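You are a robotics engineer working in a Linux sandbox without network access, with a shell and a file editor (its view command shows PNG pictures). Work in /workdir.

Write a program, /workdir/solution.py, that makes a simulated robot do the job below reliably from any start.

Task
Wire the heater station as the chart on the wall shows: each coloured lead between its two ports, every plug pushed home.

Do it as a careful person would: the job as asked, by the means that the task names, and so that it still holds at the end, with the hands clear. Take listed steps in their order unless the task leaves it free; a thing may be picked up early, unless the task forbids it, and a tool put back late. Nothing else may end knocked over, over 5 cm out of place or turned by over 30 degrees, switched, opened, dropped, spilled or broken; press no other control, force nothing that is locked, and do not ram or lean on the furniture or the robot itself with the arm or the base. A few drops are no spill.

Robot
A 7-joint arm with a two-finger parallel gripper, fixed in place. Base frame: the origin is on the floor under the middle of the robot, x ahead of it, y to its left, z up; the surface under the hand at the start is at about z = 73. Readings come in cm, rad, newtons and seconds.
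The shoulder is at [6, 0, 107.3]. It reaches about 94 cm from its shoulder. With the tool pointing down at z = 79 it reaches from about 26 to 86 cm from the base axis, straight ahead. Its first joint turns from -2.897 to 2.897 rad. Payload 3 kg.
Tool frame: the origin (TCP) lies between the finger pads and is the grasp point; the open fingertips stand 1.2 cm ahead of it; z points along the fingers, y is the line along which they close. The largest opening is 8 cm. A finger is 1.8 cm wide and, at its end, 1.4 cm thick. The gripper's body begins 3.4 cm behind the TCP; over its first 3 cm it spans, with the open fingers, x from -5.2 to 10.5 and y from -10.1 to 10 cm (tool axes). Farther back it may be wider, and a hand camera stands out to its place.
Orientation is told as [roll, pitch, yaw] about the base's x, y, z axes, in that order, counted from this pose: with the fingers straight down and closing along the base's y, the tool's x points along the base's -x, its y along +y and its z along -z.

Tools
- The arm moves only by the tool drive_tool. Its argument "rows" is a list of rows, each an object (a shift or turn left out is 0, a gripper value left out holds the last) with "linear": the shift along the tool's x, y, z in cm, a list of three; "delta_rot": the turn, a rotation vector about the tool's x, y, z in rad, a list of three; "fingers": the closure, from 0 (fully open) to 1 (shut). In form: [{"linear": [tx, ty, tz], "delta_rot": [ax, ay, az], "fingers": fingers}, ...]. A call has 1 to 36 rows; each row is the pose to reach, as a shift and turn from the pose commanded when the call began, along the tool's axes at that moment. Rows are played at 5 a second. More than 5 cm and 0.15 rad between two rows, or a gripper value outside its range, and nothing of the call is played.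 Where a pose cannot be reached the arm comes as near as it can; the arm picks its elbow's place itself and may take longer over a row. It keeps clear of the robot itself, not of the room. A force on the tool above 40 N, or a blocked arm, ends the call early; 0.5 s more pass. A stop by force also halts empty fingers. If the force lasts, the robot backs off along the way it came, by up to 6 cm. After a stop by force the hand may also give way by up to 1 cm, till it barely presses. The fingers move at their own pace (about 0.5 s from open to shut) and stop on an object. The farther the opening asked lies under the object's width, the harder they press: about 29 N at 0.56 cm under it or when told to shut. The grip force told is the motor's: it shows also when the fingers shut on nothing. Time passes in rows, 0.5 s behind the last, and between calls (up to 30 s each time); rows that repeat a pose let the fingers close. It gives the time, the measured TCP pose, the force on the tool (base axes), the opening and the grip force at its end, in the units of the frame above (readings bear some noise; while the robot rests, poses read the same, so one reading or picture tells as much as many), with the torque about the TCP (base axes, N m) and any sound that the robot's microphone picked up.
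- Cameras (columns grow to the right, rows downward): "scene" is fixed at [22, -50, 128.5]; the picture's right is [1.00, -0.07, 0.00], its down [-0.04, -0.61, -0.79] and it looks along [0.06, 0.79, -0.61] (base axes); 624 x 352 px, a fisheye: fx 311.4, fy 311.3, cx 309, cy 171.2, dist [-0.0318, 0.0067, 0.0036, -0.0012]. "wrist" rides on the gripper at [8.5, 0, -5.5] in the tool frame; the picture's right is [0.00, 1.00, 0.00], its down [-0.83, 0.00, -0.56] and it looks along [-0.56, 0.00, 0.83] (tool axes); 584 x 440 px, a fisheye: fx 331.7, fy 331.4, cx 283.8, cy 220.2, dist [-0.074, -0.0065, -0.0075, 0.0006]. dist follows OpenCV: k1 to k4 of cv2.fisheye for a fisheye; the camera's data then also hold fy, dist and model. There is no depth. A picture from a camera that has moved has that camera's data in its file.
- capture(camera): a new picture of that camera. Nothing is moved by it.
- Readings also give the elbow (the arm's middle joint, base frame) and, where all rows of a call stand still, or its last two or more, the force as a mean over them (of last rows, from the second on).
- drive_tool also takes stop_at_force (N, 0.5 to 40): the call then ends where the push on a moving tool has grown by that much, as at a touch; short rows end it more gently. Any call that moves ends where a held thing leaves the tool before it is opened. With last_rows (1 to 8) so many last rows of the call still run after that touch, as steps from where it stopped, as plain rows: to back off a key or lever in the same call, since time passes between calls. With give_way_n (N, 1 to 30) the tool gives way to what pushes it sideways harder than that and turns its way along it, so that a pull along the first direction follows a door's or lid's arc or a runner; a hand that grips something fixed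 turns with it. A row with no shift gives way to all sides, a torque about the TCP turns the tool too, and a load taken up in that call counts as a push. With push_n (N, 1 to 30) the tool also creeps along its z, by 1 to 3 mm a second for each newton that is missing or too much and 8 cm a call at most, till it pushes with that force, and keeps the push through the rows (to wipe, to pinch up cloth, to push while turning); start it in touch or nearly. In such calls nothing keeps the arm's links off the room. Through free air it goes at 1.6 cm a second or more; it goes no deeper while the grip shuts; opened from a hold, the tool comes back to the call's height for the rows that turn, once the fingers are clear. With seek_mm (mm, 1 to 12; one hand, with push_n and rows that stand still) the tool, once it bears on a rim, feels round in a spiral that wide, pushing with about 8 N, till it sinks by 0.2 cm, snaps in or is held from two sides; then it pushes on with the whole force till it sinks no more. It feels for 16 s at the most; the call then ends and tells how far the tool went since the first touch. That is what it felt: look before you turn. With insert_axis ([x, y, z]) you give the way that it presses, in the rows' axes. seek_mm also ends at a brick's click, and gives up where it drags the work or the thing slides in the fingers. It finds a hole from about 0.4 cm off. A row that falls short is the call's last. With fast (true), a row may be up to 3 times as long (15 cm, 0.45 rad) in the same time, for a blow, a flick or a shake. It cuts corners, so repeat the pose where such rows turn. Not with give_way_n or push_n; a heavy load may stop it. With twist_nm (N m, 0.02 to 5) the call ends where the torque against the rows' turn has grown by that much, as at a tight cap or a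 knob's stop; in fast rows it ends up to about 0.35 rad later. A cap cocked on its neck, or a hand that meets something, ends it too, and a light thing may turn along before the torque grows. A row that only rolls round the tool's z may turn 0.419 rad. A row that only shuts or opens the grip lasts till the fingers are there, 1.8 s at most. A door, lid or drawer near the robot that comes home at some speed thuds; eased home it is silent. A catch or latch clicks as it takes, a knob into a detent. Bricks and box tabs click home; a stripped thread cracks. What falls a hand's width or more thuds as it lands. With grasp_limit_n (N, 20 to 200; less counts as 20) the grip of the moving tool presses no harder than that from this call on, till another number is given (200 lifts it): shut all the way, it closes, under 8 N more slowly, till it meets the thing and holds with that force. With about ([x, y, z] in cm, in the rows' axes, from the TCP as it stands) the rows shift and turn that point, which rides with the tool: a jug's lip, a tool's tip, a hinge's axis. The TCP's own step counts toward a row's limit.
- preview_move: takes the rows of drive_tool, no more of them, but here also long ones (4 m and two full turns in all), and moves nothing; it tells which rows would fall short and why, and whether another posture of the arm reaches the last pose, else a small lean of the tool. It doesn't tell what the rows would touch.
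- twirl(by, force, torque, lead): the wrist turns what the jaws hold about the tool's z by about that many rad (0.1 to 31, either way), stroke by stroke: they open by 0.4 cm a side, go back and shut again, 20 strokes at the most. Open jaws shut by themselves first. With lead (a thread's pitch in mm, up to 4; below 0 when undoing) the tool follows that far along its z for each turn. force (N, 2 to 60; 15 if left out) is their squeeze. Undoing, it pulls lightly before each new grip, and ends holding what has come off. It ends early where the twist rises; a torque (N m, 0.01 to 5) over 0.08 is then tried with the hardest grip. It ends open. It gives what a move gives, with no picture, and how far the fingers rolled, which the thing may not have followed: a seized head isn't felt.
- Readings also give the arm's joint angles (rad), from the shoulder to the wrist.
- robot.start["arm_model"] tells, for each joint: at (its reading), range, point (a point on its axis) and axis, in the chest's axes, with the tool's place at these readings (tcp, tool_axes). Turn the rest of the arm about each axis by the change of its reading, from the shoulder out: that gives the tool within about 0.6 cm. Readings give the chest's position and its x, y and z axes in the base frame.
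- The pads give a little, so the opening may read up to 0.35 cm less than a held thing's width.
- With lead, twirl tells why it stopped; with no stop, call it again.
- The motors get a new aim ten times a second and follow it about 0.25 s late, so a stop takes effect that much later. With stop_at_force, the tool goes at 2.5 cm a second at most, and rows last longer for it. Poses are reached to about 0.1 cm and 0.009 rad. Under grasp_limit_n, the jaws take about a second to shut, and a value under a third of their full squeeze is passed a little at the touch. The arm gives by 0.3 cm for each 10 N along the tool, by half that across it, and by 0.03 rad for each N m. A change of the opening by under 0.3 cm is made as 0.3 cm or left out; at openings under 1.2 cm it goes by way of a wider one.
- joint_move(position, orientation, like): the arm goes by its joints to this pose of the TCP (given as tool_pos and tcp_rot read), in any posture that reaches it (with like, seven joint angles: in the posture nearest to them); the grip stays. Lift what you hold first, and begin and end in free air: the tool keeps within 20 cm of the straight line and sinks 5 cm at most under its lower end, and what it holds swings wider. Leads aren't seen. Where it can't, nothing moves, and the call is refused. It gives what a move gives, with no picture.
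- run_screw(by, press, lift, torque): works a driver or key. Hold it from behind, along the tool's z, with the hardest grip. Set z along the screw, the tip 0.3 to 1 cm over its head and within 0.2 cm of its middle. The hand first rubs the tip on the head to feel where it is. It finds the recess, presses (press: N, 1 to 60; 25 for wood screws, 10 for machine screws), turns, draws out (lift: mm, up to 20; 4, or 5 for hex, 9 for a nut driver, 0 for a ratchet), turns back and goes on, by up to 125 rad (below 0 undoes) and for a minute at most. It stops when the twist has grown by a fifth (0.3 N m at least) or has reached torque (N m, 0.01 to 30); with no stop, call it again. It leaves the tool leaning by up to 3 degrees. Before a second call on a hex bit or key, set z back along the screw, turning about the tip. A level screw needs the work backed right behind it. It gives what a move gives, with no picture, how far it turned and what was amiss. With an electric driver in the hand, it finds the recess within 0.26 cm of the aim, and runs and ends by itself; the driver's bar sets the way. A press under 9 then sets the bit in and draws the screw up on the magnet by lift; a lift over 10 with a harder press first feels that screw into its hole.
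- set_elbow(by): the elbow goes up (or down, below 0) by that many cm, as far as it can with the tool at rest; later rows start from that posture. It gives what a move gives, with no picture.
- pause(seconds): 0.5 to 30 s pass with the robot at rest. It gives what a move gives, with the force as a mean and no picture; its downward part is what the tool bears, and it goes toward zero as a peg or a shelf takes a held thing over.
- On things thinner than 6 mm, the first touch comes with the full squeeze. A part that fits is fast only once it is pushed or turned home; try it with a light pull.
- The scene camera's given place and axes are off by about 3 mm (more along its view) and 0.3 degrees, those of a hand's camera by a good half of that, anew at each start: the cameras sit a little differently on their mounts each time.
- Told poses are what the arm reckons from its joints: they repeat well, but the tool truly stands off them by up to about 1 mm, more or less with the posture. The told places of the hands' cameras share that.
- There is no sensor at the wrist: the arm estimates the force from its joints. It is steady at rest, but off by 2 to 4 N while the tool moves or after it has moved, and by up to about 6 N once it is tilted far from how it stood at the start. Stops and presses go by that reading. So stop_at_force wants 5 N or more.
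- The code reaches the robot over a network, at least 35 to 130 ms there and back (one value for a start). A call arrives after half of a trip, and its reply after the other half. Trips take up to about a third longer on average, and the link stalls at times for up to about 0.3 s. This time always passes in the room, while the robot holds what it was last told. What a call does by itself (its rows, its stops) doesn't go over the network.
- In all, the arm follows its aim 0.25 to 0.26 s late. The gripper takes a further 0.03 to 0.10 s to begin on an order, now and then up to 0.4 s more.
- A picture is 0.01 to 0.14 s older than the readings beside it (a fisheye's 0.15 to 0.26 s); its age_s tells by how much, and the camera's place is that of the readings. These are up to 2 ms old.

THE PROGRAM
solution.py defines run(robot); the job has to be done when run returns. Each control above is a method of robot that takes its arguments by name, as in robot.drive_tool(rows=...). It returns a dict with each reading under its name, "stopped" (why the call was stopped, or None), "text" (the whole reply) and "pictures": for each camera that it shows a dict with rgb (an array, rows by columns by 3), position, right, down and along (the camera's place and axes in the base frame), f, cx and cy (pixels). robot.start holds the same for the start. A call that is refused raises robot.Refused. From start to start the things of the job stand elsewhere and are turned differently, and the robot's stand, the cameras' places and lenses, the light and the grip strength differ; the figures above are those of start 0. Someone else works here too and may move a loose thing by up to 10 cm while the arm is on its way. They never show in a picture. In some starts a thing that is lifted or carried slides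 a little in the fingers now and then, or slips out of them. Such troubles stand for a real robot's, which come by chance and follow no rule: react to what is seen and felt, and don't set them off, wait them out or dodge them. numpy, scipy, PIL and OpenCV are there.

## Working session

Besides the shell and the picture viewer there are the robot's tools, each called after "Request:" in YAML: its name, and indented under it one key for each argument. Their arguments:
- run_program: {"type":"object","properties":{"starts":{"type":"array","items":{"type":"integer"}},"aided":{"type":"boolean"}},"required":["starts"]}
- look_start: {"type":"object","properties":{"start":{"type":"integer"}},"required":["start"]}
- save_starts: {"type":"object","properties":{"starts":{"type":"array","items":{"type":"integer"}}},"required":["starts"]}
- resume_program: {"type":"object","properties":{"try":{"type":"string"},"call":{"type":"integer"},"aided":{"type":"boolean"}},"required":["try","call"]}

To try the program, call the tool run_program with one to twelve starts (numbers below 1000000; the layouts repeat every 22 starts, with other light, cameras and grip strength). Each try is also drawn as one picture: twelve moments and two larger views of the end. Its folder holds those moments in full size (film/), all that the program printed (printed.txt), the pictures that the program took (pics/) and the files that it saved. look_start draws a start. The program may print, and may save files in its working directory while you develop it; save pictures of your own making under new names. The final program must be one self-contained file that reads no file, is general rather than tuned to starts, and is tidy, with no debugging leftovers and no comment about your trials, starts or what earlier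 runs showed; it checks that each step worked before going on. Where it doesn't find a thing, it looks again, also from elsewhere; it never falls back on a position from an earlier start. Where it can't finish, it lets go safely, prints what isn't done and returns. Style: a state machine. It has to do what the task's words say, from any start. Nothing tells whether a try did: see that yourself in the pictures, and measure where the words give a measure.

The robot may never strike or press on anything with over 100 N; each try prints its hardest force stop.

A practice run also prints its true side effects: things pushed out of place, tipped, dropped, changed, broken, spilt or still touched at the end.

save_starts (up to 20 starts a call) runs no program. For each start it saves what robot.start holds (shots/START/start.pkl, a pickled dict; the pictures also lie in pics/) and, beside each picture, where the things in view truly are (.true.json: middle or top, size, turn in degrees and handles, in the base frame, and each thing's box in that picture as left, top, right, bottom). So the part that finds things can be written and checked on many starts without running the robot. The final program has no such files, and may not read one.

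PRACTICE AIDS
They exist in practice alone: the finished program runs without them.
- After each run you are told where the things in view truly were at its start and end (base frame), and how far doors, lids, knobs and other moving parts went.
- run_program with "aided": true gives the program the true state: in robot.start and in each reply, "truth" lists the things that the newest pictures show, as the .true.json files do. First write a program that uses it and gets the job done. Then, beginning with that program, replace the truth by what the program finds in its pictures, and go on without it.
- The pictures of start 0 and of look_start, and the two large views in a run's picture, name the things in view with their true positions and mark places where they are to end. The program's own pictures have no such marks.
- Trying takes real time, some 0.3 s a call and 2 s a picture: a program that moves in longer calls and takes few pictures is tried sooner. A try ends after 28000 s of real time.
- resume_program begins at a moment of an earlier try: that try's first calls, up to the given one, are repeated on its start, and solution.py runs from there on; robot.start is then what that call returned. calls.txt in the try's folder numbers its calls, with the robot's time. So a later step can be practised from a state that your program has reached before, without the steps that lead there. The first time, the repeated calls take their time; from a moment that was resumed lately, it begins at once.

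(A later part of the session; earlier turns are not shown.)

View /workdir/dev/a.png

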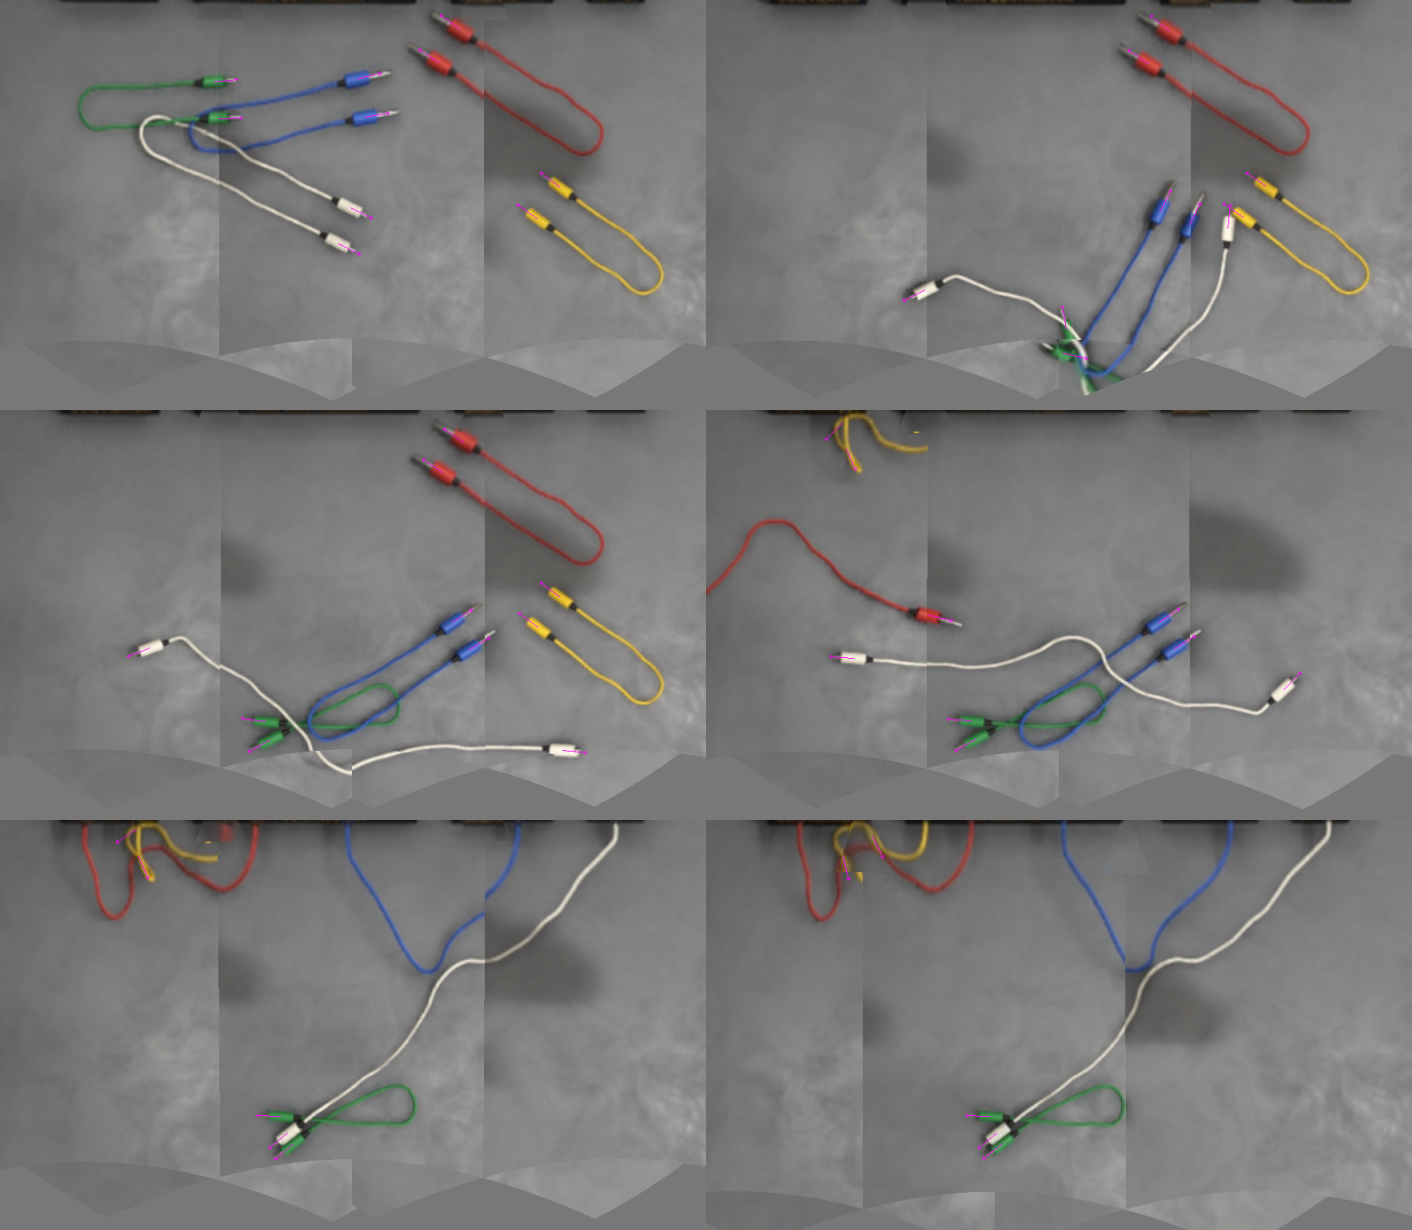

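View /workdir/dev/b.png

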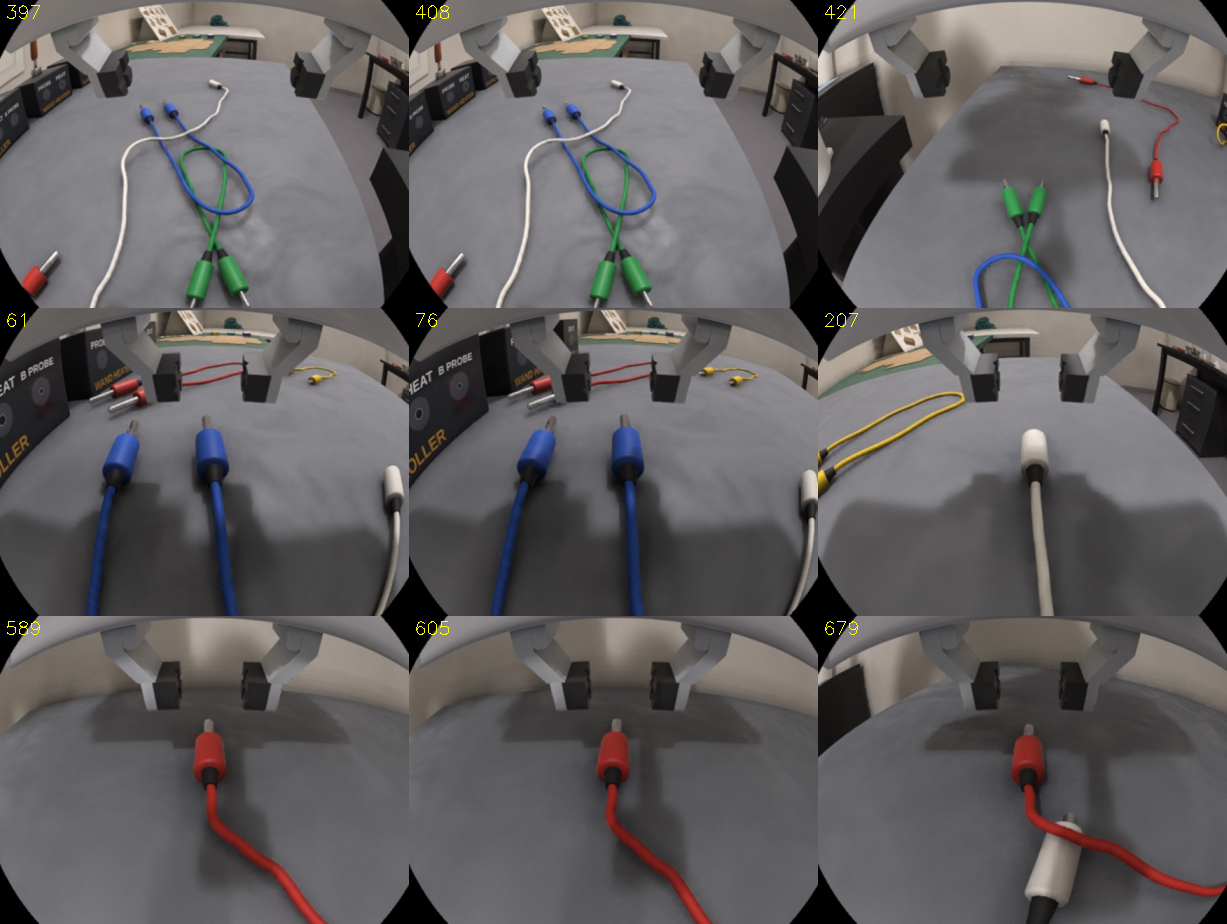

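```bash
cd /workdir; ls; ls dev; wc -l dev/p1_vision.py dev/p2_job.py dev/dbg.py; cat dev/build.sh; sed -n 1,330p dev/p1_vision.py
```

```text
dev
pics
runs
shots
solution.py
start0
a.png
b.png
brief.sh
build.sh
cam.py
dbg.py
lib0.py
m2.py
m_scene0.png
m_scene1.png
m_scene2.png
m_scene3.png
m_wrist0.png
m_wrist1.png
m_wrist2.png
m_wrist3.png
mm.py
mont.py
p1_vision.py
p2_job.py
rp.py
sol.py
t1.py
t2.py
t3.py
t4.py
t5.py
t6.py
t7.py
tv1.py
tv2.py
tv3.py
  650 dev/p1_vision.py
  728 dev/p2_job.py
   73 dev/dbg.py
 1451 total
#!/bin/bash
cd /workdir/dev
cat p1_vision.py p2_job.py > sol.py
if [ "$1" = final ]; then cp sol.py ../solution.py; else cat sol.py dbg.py > ../solution.py; fi
python -c "import sol" && python -m pyflakes sol.py 2>/dev/null; wc -l sol.py
"""Wire the heater station as the chart on the wall shows.

The hand camera finds the row of ports and reads the chart. Leads that lie in
front of the units are laid aside. Each lead is then lifted by one plug, laid
out so that its other plug lands on a free spot, and both plugs are pushed
home; the supply lead comes last. Lengths are in cm, angles in rad, forces in N.
"""
from collections import Counter
from contextlib import suppress
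from dataclasses import dataclass, field
from enum import Enum, auto
from itertools import product, takewhile

import cv2
import numpy as np
from scipy import ndimage, optimize
from scipy.spatial.transform import Rotation

TABLE = 73.0
UP = np.array([0.0, 0.0, 1.0])

# Plugs: a strain relief, a coloured barrel and a pin, in that order.
BARREL = 3.0
RELIEF = 1.0
RELIEF_RADIUS = 0.42
RADIUS = {"red": 0.8, "blue": 0.8, "yellow": 0.65, "green": 0.65, "white": 0.7}
PIN = {"red": 3.0, "blue": 3.0, "yellow": 1.4, "green": 1.4, "white": 1.0}
COLOURS = tuple(RADIUS)
SUPPLY_COLOUR = "white"
# Share of red, green and blue above or below grey, with the bench taken as grey.
CHROMA = {"red": (0.239, -0.109, -0.129), "yellow": (0.146, 0.067, -0.211),
          "blue": (-0.145, -0.047, 0.194), "green": (-0.110, 0.173, -0.062)}
PORT_RADIUS = 1.25
PORT_COUNT = 2 * len(COLOURS)

# The hand camera's nominal place and axes (right, down, along) in the tool frame.
CAMERA_PLACE = np.array([8.5, 0.0, -5.45])
CAMERA_AXES = np.array([[0.0, 1.0, 0.0], [-0.8272, 0.0, -0.562], [-0.562, 0.0, 0.8272]])
FULL_OPENING = 8.0

# The arm and the hand.
DOWNWARD = np.diag([-1.0, 1.0, -1.0])
SHOULDER = np.array([6.0, 0.0, 107.3])
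SWIVEL_MIDDLE, SWIVEL_RANGE = np.radians([45.0, 158.0])
MAX_ROWS = 36
FINGER = 1.4
# Outer points of the hand in the tool frame: fingers, body, its box, camera and wrist.
HAND = np.array([(-0.9, y, 1.2) for y in (-2.9, 0, 2.9)]
                + [(x, y, -3.4) for x in (-2.4, 2.4) for y in np.linspace(-10.1, 10.1, 9)]
                + [(-5.2, y, -4.7) for y in (-4, 0, 4)]
                + [(10.5, y, z) for y in (-4.5, 0, 4.5) for z in (-3.4, -8)] + [(6, 0, -21)])

# How leads are held. The fingers lean forward, with the camera looking along the plug.
TILT = np.radians(20.0)
SURVEY_TILT = np.radians(-8.0)
PITCH_RANGE = np.radians([13.0, 31.0])
GRIP_OPENING = 2.8
GRIP_SETBACK = 0.5
PLUG_GRIP_HEIGHT = 1.58
CORD_GRIP_HEIGHT = 1.51
EMPTY_WIDTH = 0.1
HOVER = 12.0

# How leads hang, and the room that they are given on the bench.
CORD_RADIUS = 0.2
SPARE_LENGTH = 24.0
HANG_OFFSET = 9.0
MAX_LIFT = 59.0
FRONT_DEPTH = 24.0
WORK_DEPTH = 44.0
BENCH_MARGIN = 26.0

GUARD = 10.0
RIM_FORCE = 8.0
SEAT_FORCE = 14.0
PUSH_FORCE = 30.0
HOME_GAP = 0.3

LOOK_OFFSETS = (0.0, 4.0, -4.0, 7.0)
MAX_PICKS = 16
MAX_TROUBLES = 40


def direction(heading, pitch=0.0):
    """Unit vector(s) with this heading about z and this rise."""
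    heading = np.asarray(heading, float)
    return np.stack([np.cos(heading) * np.cos(pitch), np.sin(heading) * np.cos(pitch),
                     np.sin(pitch) + 0 * heading], -1)


def wrap(angle):
    return (angle + np.pi) % (2 * np.pi) - np.pi


def ramp(value, low, high):
    return np.clip((value - low) / (high - low), 0, 1)


def distance(a, b):
    """Distance on the bench's plane."""
    return np.linalg.norm((np.asarray(a) - np.asarray(b))[..., :2], axis=-1)


def disc(diameter):
    size = int(diameter) | 1
    return cv2.getStructuringElement(cv2.MORPH_ELLIPSE, (size, size))


def sample(image, uv):
    """Bilinear values of a one-channel image at (column, row) places."""
    return ndimage.map_coordinates(image, [uv[..., 1], uv[..., 0]], order=1, mode="nearest")


def peaks(score, spacing, floor):
    """(row, column) of the local maxima above a floor, the highest first."""
    top = (score >= ndimage.maximum_filter(score, int(spacing) | 1)) & (score > floor)
    labels, count = ndimage.label(top)
    spots = np.round(ndimage.center_of_mass(top, labels, range(1, count + 1))).astype(int)
    return sorted(map(tuple, spots), key=lambda spot: -score[spot])


# ---------------------------------------------------------------- pictures

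class View:
    """One picture of the hand's fisheye camera, with its geometry."""

    def __init__(self, picture, shift, balance, opening):
        self.rgb = np.asarray(picture["rgb"], np.float32) / np.float32(balance)
        self.axes = np.array([picture["right"], picture["down"], picture["along"]], float)
        self.tool_axes = self.axes.T @ CAMERA_AXES
        self.tool_place = np.array(picture["position"], float) - self.tool_axes @ CAMERA_PLACE
        self.place = self.tool_place + self.tool_axes @ (CAMERA_PLACE + shift)
        self.focal = np.array([picture["f"], picture["fy"]])
        self.centre = np.array([picture["cx"], picture["cy"]])
        self.lens = np.r_[np.asarray(picture["dist"], float)[::-1], 1.0]
        self.opening = opening

    def project(self, points):
        q = (points - self.place) @ self.axes.T
        radius = np.hypot(q[..., 0], q[..., 1]) + 1e-9
        angle = np.minimum(np.arctan2(radius, q[..., 2]), 1.3)
        scale = angle * np.polyval(self.lens, angle * angle) / radius
        return q[..., :2] * scale[..., None] * self.focal + self.centre

    def warp(self, points):
        """The colours seen at a grid of points, and where the view of them is free."""
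        uv = self.project(points).astype(np.float32)
        colours = cv2.remap(self.rgb, uv[..., 0], uv[..., 1], cv2.INTER_LINEAR)
        height, width = self.rgb.shape[:2]
        inside = ((uv >= 1) & (uv <= [width - 2, height - 2])).all(-1)
        inside &= np.linalg.norm(uv - self.centre, axis=-1) < 0.93 * self.focal[0]
        ray = (points - self.place) @ self.tool_axes
        reach = (CAMERA_PLACE[0] - 0.9) / np.maximum(-ray[..., 0], 1e-6)
        across, ahead = np.abs(ray[..., 1] * reach), CAMERA_PLACE[2] + ray[..., 2] * reach
        half = self.opening / 2
        finger = (ahead < 1.4) & (across > 0.8 * half - 0.4) & (across < half + 3.4)
        return colours, inside & ~finger & (ahead > -2.6)

    def contrast(self, colour=None):
        """An image in which things of this colour are bright; with none, the brightness."""
        if colour in CHROMA:
            image = self.rgb @ np.float32(CHROMA[colour] / np.linalg.norm(CHROMA[colour]))
        else:
            image = self.rgb.mean(-1)
            if colour:
                image = image - np.ptp(cv2.GaussianBlur(self.rgb, (0, 0), 1.0), axis=-1)
        return cv2.GaussianBlur(image, (0, 0), 0.8)

    def tint(self, colour):
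        """Like contrast, but alike in light and shade."""
        if colour in CHROMA:
            return self.contrast(colour) / (self.contrast() + 10)
        return np.log(self.contrast() + 10)


def hues(rgb):
    """How surely each pixel shows each of the saturated lead colours, 0 to 1."""
    chroma = (rgb - rgb.mean(-1, keepdims=True)) / (rgb.sum(-1, keepdims=True) + 25)
    size = np.linalg.norm(chroma, axis=-1) + 1e-6
    shares = {}
    for colour, typical in CHROMA.items():
        norm = np.linalg.norm(typical)
        along = chroma @ np.float32(typical / norm)
        shares[colour] = np.float32(ramp(along / norm, 0.22, 0.55) * ramp(along / size, 0.84, 0.93))
    return shares


def camera_shift(view):
    """How far the camera sits from its told place, judged by the open fingers' pads."""
    pad = view.opening / 2 + 0.945
    dark, light = [], []
    for side in (1, -1):
        for z in np.linspace(-0.1, 0.8, 10):
            dark.append([0.9, side * (pad - 0.05), z])
            light.append([0.9, side * (pad + 0.05), z])
        for x in np.linspace(-0.6, 0.5, 10):
            dark.append([x, side * (pad - 0.035), -0.375])
            light.append([x, side * (pad + 0.035), -0.445])
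    probes, image = np.array([light, dark]), view.contrast()

    def step(shifts):
        points = (probes - shifts[..., None, None, :]) @ view.tool_axes.T + view.tool_place
        values = sample(image, view.project(points))
        edges = (values[..., 0, :] - values[..., 1, :]).reshape(shifts.shape[:-1] + (4, -1))
        return np.sqrt(np.maximum(edges.mean(-1), 1e-3)).sum(-1)

    ticks = np.linspace(-0.8, 0.8, 21)
    grid = np.stack(np.meshgrid(ticks, ticks, ticks), -1).reshape(-1, 3)
    best = grid[np.argmax(step(grid))]
    simplex = best + 0.05 * np.vstack([np.zeros(3), np.eye(3)])
    return optimize.minimize(lambda s: -step(s), best, method="Nelder-Mead",
                             options={"initial_simplex": simplex, "xatol": 1e-3}).x


def disc_score(image, inner, outer):
    """By how much a disc outshines its surround in nearly all directions (radii in pixels)."""
    level = cv2.GaussianBlur(np.log(image + 8), (0, 0), 0.3 * (outer - inner))
    steps = []
    for x, y, _ in direction(np.linspace(0, 2 * np.pi, 16, endpoint=False)):
        near, far = (np.roll(level, (round(r * y), round(r * x)), (0, 1)) for r in (inner, outer))
        steps.append(near - far)
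    return np.sort(steps, axis=0)[3]


# ---------------------------------------------------------------- outlines

def outline(view, cloud):
    """Corners and outward normals of a convex body's outline in a picture."""
    uv = view.project(cloud)
    corners = uv[cv2.convexHull(uv.astype(np.float32), returnPoints=False)[:, 0]]
    sides = np.roll(corners, -1, 0) - corners
    normals = sides[:, ::-1] * [1, -1] / (np.linalg.norm(sides, axis=1, keepdims=True) + 1e-12)
    return corners, normals


def along_outline(view, cloud, count):
    """Evenly spaced points of an outline, and the normals there."""
    corners, normals = outline(view, cloud)
    loop = np.vstack([corners, corners[:1]])
    arc = np.r_[0, np.cumsum(np.linalg.norm(np.diff(loop, axis=0), axis=1))]
    stops = (np.arange(count) + 0.5) * arc[-1] / count
    points = np.stack([np.interp(stops, arc, loop[:, k]) for k in (0, 1)], -1)
    return points, normals[np.searchsorted(arc, stops) - 1]


def find_edges(view, image, cloud, sign, count, window):
    """The strongest step of the right sign near each outline point, and its weight."""
    points, normals = along_outline(view, cloud, count)
    offsets = np.arange(-window, window + 0.01, 0.125)
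    places = points[:, None] + offsets[:, None] * normals[:, None]
    step = sign * (sample(image, places - normals[:, None]) - sample(image, places + normals[:, None]))
    best = np.argmax(step * np.exp(-0.5 * (offsets / window) ** 2), axis=1)
    for _ in range(8):
        near = np.clip(best[:, None] + [-1, 0, 1], 0, len(offsets) - 1)
        best = near[np.arange(count), np.argmax(np.take_along_axis(step, near, 1), axis=1)]
    strength = step[np.arange(count), best]
    weight = ramp(strength / max(np.percentile(strength, 80), 6.0), 0.12, 0.45)
    return places[np.arange(count), best], weight * (np.abs(offsets[best]) < window - 0.1)


def outline_strength(view, image, bodies):
    """How well the bodies' outlines lie on steps in the image."""
    total = 0.0
    for cloud, sign, count in bodies:
        points, normals = along_outline(view, cloud, count)
        step = sign * (sample(image, points - 1.5 * normals) - sample(image, points + 1.5 * normals))
        total += (np.sign(step) * np.sqrt(np.abs(step))).sum()
    return total


def fit_outlines(views, colour, model, guess, spread, windows=(5, 3, 2, 2)):
    """Fit model(x), a list of (points, sign, samples), to the edges in the views.

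    Returns x and the share of the first body's outline that lies on an edge.
    """
    images = [view.contrast(colour) for view in views]
    guess = x = np.asarray(guess, float)

    def misfit(x, edges):
        bodies, parts = model(x), []
        for view, index, points, _ in edges:
            corners, normals = outline(view, bodies[index][0])
            parts.append(((points[:, None] - corners) * normals).sum(-1).max(1))
        return parts

    def residuals(step, edges):
        parts = [gap * weight / np.sqrt(1 + (gap / 0.7) ** 2)
                 for gap, (*_, weight) in zip(misfit(x + step * 0.01, edges), edges)]
        return np.concatenate(parts + [(x + step * 0.01 - guess) / spread])

    for window in windows:
        edges = [(view, index) + find_edges(view, image, *body, window)
                 for view, image in zip(views, images) for index, body in enumerate(model(x))]
        x = x + 0.01 * optimize.least_squares(residuals, np.ones(len(x)), args=(edges,),
                                              diff_step=1e-3, max_nfev=15).x
    shares = [np.mean((np.abs(gap) < 1.0) & (weight > 0.3))
              for gap, (_, index, _, weight) in zip(misfit(x, edges), edges) if index == 0]
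    return x, min(shares)


def rings(centre, axis, profile):
    """Points on circles round an axis; profile lists (place along it, radius)."""
    side = np.cross(UP, axis)
    side /= np.linalg.norm(side)
    turn = direction(np.linspace(0, 2 * np.pi, 40, endpoint=False))
    ring = turn[:, :1] * side + turn[:, 1:2] * np.cross(axis, side)
    return np.concatenate([centre + place * axis + radius * ring for place, radius in profile])


def plug_bodies(colour, centre, axis):
    """The bright barrel and the dark strain relief of a plug, for fit_outlines."""
    half, radius = BARREL / 2, RADIUS[colour]
    barrel = [(-half, radius - 0.1), (0.1 - half, radius), (half - 0.1, radius), (half, radius - 0.1)]
    relief = [(-half, RELIEF_RADIUS), (-half - RELIEF, 0.28)]
    return [(rings(centre, axis, barrel), 1, 64), (rings(centre, axis, relief), -1, 24)]


# ---------------------------------------------------------------- the station

@dataclass
class Face:
    """The upright plane of the units' fronts; its heading points into the units."""
    point: np.ndarray
    heading: float

    @property
    def normal(self):
        return direction(self.heading)

    @property
```

```bash
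cd /workdir; sed -n 330,760p dev/p1_vision.py
```

```text
    @property
    def left(self):
        return direction(self.heading + np.pi / 2)

    def at(self, side, depth, height):
        """The point so far to the left of the face's middle, in front of it and above the bench."""
        side, depth, height = (np.asarray(v, float)[..., None] for v in (side, depth, height))
        return self.point + side * self.left - depth * self.normal + height * UP

    def side(self, points):
        return (points - self.point) @ self.left

    def depth(self, points):
        return (self.point - points) @ self.normal


def face_through(points):
    """The face that runs through these points, with its middle between the outer ones."""
    slope, offset = np.polyfit(points[:, 1], points[:, 0], 1)
    middle = (points[:, 1].min() + points[:, 1].max()) / 2
    return Face(np.array([offset + slope * middle, middle, TABLE]), -np.arctan(slope))


def mosaic(views, points):
    """Colours at a grid of points, each from the nearest view, with the bench at level 100."""
    image = np.full(points.shape, 100, np.float32)
    nearest = np.full(points.shape[:2], np.inf)
    for view in views:
        colours, free = view.warp(points)
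        if not free.any():
            continue
        reach = np.where(free, distance(points, view.place), np.inf)
        closer = reach < nearest
        image[closer] = colours[closer] * (100 / np.median(colours[free][::7]))
        nearest[closer] = reach[closer]
    return image, np.isfinite(nearest)


def find_foot_line(views):
    """The face and half its length, from the line where the bench meets the dark units."""
    x, y = np.meshgrid(np.arange(55, 96, 0.2), np.arange(-65, 55, 0.5), indexing="ij")
    points = np.stack([x, y, np.full_like(x, TABLE)], -1)
    image, _ = mosaic(views, points)
    level = np.log(ndimage.median_filter(image.min(-1), (9, 3)) + 5)
    drop = np.roll(level, 4, 0) - np.roll(ndimage.percentile_filter(level, 70, (21, 1)), -13, 0)
    drop[:4] = drop[-24:] = 0
    slope = np.roll(level, 2, 0) - np.roll(level, -2, 0)
    rows = np.argmax(np.minimum(drop, slope), axis=0)
    columns = np.flatnonzero(np.minimum(drop, slope).max(0) > 0.4)
    feet = points[rows[columns], columns]
    if len(feet) < 40:
        return None
    best = np.zeros(len(feet), bool)
    for lean in np.linspace(-0.3, 0.3, 61):
        offset = feet[:, 0] - lean * feet[:, 1]
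        agree = np.abs(offset[:, None] - offset) < 0.5
        best = max(best, agree[np.argmax(agree.sum(1))], key=np.sum)
    feet = feet[best]
    runs = np.split(feet, np.flatnonzero(np.diff(feet[:, 1]) > 1.6) + 1)
    runs = [run for run in runs if len(run) >= 8]
    if sum(map(len, runs)) < 40:
        return None
    feet = np.concatenate(runs)
    return face_through(feet), np.ptp(feet[:, 1]) / 2


def port_sightings(view, face):
    """Where the port discs in a view lie on the face."""
    cell = 0.06
    height, side = np.meshgrid(np.arange(0.5, 9, cell), np.arange(-14, 14, cell), indexing="ij")
    points = face.at(side + face.side(view.place), 0, height)
    image, free = view.warp(points)
    score = disc_score(image.min(-1), 1.0 / cell, 1.5 / cell)
    score *= cv2.erode(free.astype(np.uint8), disc(2.6 / cell), borderValue=0)
    found = []
    for spot in peaks(score, 3 / cell, 0.1):
        def place(x, start=points[spot]):
            return start + x[0] * face.left + x[1] * UP
        x, share = fit_outlines([view], None, lambda x: [(rings(place(x), face.normal, [(0, x[2])]), 1, 64)],
                                [0, 0, PORT_RADIUS], [0.5, 0.5, 0.05], (4, 2))
        if share > 0.6:
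            found.append(place(x))
    return found


def locate_ports(views, face):
    """The face and the ports on it from left to right, each crossed from several views."""
    groups = []
    for view in views:
        for point in port_sightings(view, face):
            group = next((g for g in groups if np.linalg.norm(g[0][1] - point) < 1.8), None)
            if group is None:
                groups.append(group := [])
            group.append((view.place, point))
    crossings = []
    for group in groups:
        rays = [(point - eye) / np.linalg.norm(point - eye) for eye, point in group]
        flats = [np.eye(3) - np.outer(ray, ray) for ray in rays]
        if np.linalg.eigvalsh(sum(flats))[0] > 0.05:
            crossings.append(np.linalg.solve(sum(flats), sum(f @ g[0] for f, g in zip(flats, group))))
    if len(crossings) < 4:
        return face, []
    face = face_through(np.array(crossings))
    ports = []
    for group in groups:
        hits = np.array([eye + (point - eye) * face.depth(eye) / ((point - eye) @ face.normal)
                         for eye, point in group])
        weights = [1 / (9 + face.side(eye - point + face.point) ** 2) for eye, point in group]
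        ports.append(np.average(hits, axis=0, weights=weights))
    height = np.median([port[2] for port in ports])
    ports = sorted((p for p in ports if abs(p[2] - height) < 0.6), key=lambda p: -face.side(p))
    return face_through(np.array(ports)), ports


def read_chart(view, face):
    """The lead colour at each of the chart's port dots from left to right, or None."""
    cell, span = 0.1, 40.0
    height, side = np.meshgrid(np.arange(-25, 12, cell), np.arange(36, -36, -cell), indexing="ij")
    points = view.place + span * face.normal + side[..., None] * face.left + height[..., None] * UP
    image, free = view.warp(points)
    smooth = cv2.GaussianBlur(image, (0, 0), 1.5)
    shares = hues(smooth)
    score = np.max([disc_score(image.max(-1), 0.25 * r / cell, r / cell) for r in (0.9, 1.1, 1.3)], axis=0)
    dots = np.array(peaks(score * free, 1.8 / cell, 0.35)).reshape(-1, 2)
    readings = []
    for row, _ in dots:
        line = dots[np.abs(dots[:, 0] - row) < 0.5 / cell][:PORT_COUNT]
        names = []
        for spot in map(tuple, line[np.argsort(line[:, 1])]):
            colour = max(shares, key=lambda c: shares[c][spot])
            names.append(colour if shares[colour][spot] > 0.5 else "white")
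        if all(names.count(colour) == 2 for colour in COLOURS):
            readings.append(tuple(names))
    return Counter(readings).most_common(1)[0][0] if readings else None


# ---------------------------------------------------------------- the leads

@dataclass
class Plug:
    """A plug by the middle of its barrel and the way its pin points."""
    colour: str
    centre: np.ndarray
    heading: float
    pitch: float = 0.0
    score: float = 0.0

    @property
    def axis(self):
        return direction(self.heading, self.pitch)

    @property
    def pin(self):
        """Points along the pin."""
        return self.centre + (BARREL / 2 + np.linspace(0, PIN[self.colour], 8))[:, None] * self.axis

    @property
    def body(self):
        """Points that cover the whole plug as seen from above."""
        places = [(s, t * RADIUS[self.colour]) for s in np.linspace(-BARREL / 2, BARREL / 2, 7) for t in (-1, 0, 1)]
        places += [(s, t) for s in np.arange(-BARREL / 2 - RELIEF, BARREL / 2 + PIN[self.colour] + 0.1, 0.5)
                   for t in (-0.3, 0.3)]
        return self.centre + np.array(places) @ direction([self.heading, self.heading + np.pi / 2])


class Plan:
    """A map from above of a part of the bench, with one layer for each lead colour."""

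    def __init__(self, views, low, high, cell, face, height=0.6):
        self.low, self.cell = np.asarray(low[:2], float), cell
        x, y = np.meshgrid(np.arange(low[0], high[0], cell), np.arange(low[1], high[1], cell), indexing="ij")
        self.points = np.stack([x, y, np.full_like(x, TABLE + height)], -1)
        image, seen = mosaic(views, self.points)
        image = cv2.GaussianBlur(image, (0, 0), 0.7)
        self.seen = seen & (face.depth(self.points) > 0.2)
        self.layers = hues(image)
        coloured = cv2.dilate(np.max(list(self.layers.values()), axis=0), disc(0.25 / cell))
        level = image.mean(-1)
        ground = cv2.morphologyEx(np.where(coloured > 0.3, 255, level), cv2.MORPH_OPEN, disc(3.4 / cell))
        ground = np.minimum(ground, level)
        self.layers["white"] = np.float32(ramp(level / (ground + 1), 1.22, 1.5) * (1 - coloured))
        for layer in self.layers.values():
            layer *= self.seen
        self.clutter = np.max(list(self.layers.values()), axis=0)
        around = cv2.morphologyEx(level, cv2.MORPH_CLOSE, disc(1.5 / cell))
        self.dark = np.float32(ramp(1 - level / (np.minimum(around, 100) + 1), 0.15, 0.45) * (1 - self.clutter))

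    def at(self, layer, points):
        return sample(layer, ((points[..., :2] - self.low) / self.cell)[..., ::-1])

    def plug_score(self, colour, centres, headings):
        """How much each place and heading looks like a plug of this colour."""
        radius, layer = RADIUS[colour], self.layers[colour]
        ahead, side = direction(headings)[:, None], direction(headings + np.pi / 2)[:, None]

        def mean(image, lengths, widths):
            s, t = (v.reshape(-1, 1) for v in np.meshgrid(lengths, widths))
            return self.at(image, centres[:, None, None] + s * ahead + t * side).mean(-1)

        return (mean(layer, np.linspace(-1.25, 1.25, 6), [0.25 - radius, 0, radius - 0.25])
                - 0.7 * mean(layer, np.linspace(-1.3, 1.3, 4), [-radius - 0.3, radius + 0.3])
                - 0.3 * mean(layer, [2.2], [-0.55, 0.55]) - 0.2 * mean(layer, [-2.2], [0])
                + 0.3 * mean(self.dark, [-2.3, -2.0], [0]) + 0.3 * mean(layer, [-3.3, -2.9], [0]))

    def plugs(self, colour):
        """The plugs of this colour that lie on the bench, the clearest first."""
        kernel = disc(1.1 / self.cell).astype(np.float32)
        fill = cv2.GaussianBlur(cv2.filter2D(self.layers[colour], -1, kernel / kernel.sum()), (0, 0), 0.3 / self.cell)
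        found = []
        for spot in peaks(fill, 1.2 / self.cell, 0.6)[:12]:
            centre, heading = self.points[spot], 0.0
            for reach, turn, steps in ((1.2, np.pi, 37), (0.25, 0.15, 11)):
                ticks = np.linspace(-reach, reach, 11)
                centres = centre + np.stack(np.meshgrid(ticks, ticks, [0]), -1).reshape(-1, 3)
                headings = heading + np.linspace(-turn, turn, steps)
                scores = self.plug_score(colour, centres, headings)
                i, k = np.unravel_index(np.argmax(scores), scores.shape)
                centre, heading = centres[i], headings[k]
            if scores[i, k] > 0.9:
                found.append(Plug(colour, np.r_[centre[:2], TABLE + RADIUS[colour]], wrap(heading), 0.0, scores[i, k]))
        distinct = []
        for plug in sorted(found, key=lambda p: -p.score):
            if all(distance(plug.centre, other.centre) > 1.15 for other in distinct) and not any(
                    distance(plug.centre, other.centre) < 3 and abs((plug.centre - other.centre)
                    @ direction(other.heading + np.pi / 2)) < 1 for other in distinct):
                distinct.append(plug)
        return distinct[:2]

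    def mask(self, colour, length):
        """Where this colour shows in patches of at least this length."""
        mask = self.layers[colour] > 0.45
        labels, _ = ndimage.label(mask, np.ones((3, 3)))
        for index, box in enumerate(ndimage.find_objects(labels), 1):
            if max(part.stop - part.start for part in box) * self.cell < length:
                mask[box] &= labels[box] != index
        return mask

    def spots(self, colour):
        """Points that cover the lead of this colour."""
        stride = round(0.2 / self.cell)
        return self.points[::stride, ::stride][self.mask(colour, 1.5)[::stride, ::stride]]

    def cord(self, colour):
        """Points along the cord of this colour where it runs alone, and its headings there."""
        points = self.points[self.mask(colour, 4.0)]
        _, first = np.unique(np.floor(points[:, :2] / 0.6), axis=0, return_index=True)
        centres, headings = [], []
        for point in points[first]:
            near = points[distance(points, point) < 0.9]
            if len(near) * self.cell ** 2 < 0.3:
                continue
            sizes, axes = np.linalg.eigh(np.cov(near[:, :2].T))
            if sizes[0] < 0.2 ** 2 and sizes[1] > 0.4 ** 2:
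                centres.append(near.mean(0))
                headings.append(np.arctan2(axes[1, 1], axes[0, 1]))
        return np.reshape(centres, (-1, 3)), np.array(headings)

    def clearance(self, without):
        """A layer that gives the distance to the nearest lead other than this one."""
        others = np.any([self.mask(colour, 1.5) for colour in COLOURS if colour != without], axis=0)
        return np.float32(ndimage.distance_transform_edt(~others) * self.cell)


def fit_lying_plug(views, plug):
    """A plug's full pose from close views, and how much of its outline they confirm."""
    def model(x):
        return plug_bodies(plug.colour, x[:3], direction(x[3], x[4]))

    rise = (0.01, 0.005) if len(views) == 1 else (0.3, 0.1)
    x, share = fit_outlines(views, plug.colour, model, np.r_[plug.centre, plug.heading, plug.pitch],
                            [0.5, 0.5, rise[0], 0.3, rise[1]], (8, 5, 3, 2))
    return Plug(plug.colour, x[:3], x[3], x[4]), share


def barrel_axis(pitch):
    """The axis, in the tool frame, of a held plug that lies level at this tilt of the tool."""
    return np.array([-np.cos(pitch), 0.0, np.sin(pitch)])


def fit_held_plug(view, colour, expected, pitch):
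    """Barrel middle and pitch of the held plug in the tool frame, and the confirmed share.

    The barrel's rear face gives the place, the top of its front rim the pitch.
    """
    radius, axis = RADIUS[colour], view.tool_axes @ barrel_axis(pitch)

    def model(x):
        rear = view.tool_place + view.tool_axes @ x
        return [(rings(rear, axis, [(0, radius - 0.1), (0.1, radius)]), 1, 64),
                (rings(rear, axis, [(0, RELIEF_RADIUS)]), -1, 40)]

    image = view.contrast(colour)
    guesses = [expected + (ahead - BARREL / 2) * barrel_axis(pitch) + lower * barrel_axis(pitch + np.pi / 2)
               for ahead in np.linspace(-1.2, 1.2, 7) for lower in np.linspace(-1.0, 1.4, 49)]
    guess = max(guesses, key=lambda x: outline_strength(view, image, model(x)))
    rear, share = fit_outlines([view], colour, model, guess, [0.4, 0.1, 0.4], (4, 3, 2, 2))

    def rim_step(trial):
        across, up, _ = direction(np.radians(np.linspace(45, 135, 15))).T
        ring = across[:, None] * [0, 1, 0] - up[:, None] * barrel_axis(trial + np.pi / 2)
        inner, outer = (sample(tint, view.project(view.tool_place + (
            rear + (BARREL - 0.05) * barrel_axis(trial) + (radius + margin) * ring) @ view.tool_axes.T))
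            for margin in (-0.09, 0.05))
        return np.median(inner - outer) * np.exp(-0.5 * ((trial - pitch) / 0.25) ** 2)

    tint = view.tint(colour)
    pitch = max(pitch + np.linspace(-0.5, 0.15, 66), key=rim_step)
    return rear + BARREL / 2 * barrel_axis(pitch), pitch, share


def fit_seated_plug(view, colour, port, face):
    """The gap between a plugged barrel and the face, and the confirmed share of its outline."""
    def model(x):
        centre = port - (BARREL / 2 + x[0]) * face.normal + x[1] * face.left + x[2] * UP
        return plug_bodies(colour, centre, face.normal)

    image = view.contrast(colour)
    guess = max(([gap, 0, 0] for gap in np.arange(-0.2, PIN[colour], 0.1)),
                key=lambda x: outline_strength(view, image, model(x)))
    x, share = fit_outlines([view], colour, model, guess, [0.5, 0.1, 0.02], (3, 2, 2))
    return x[0], share
```

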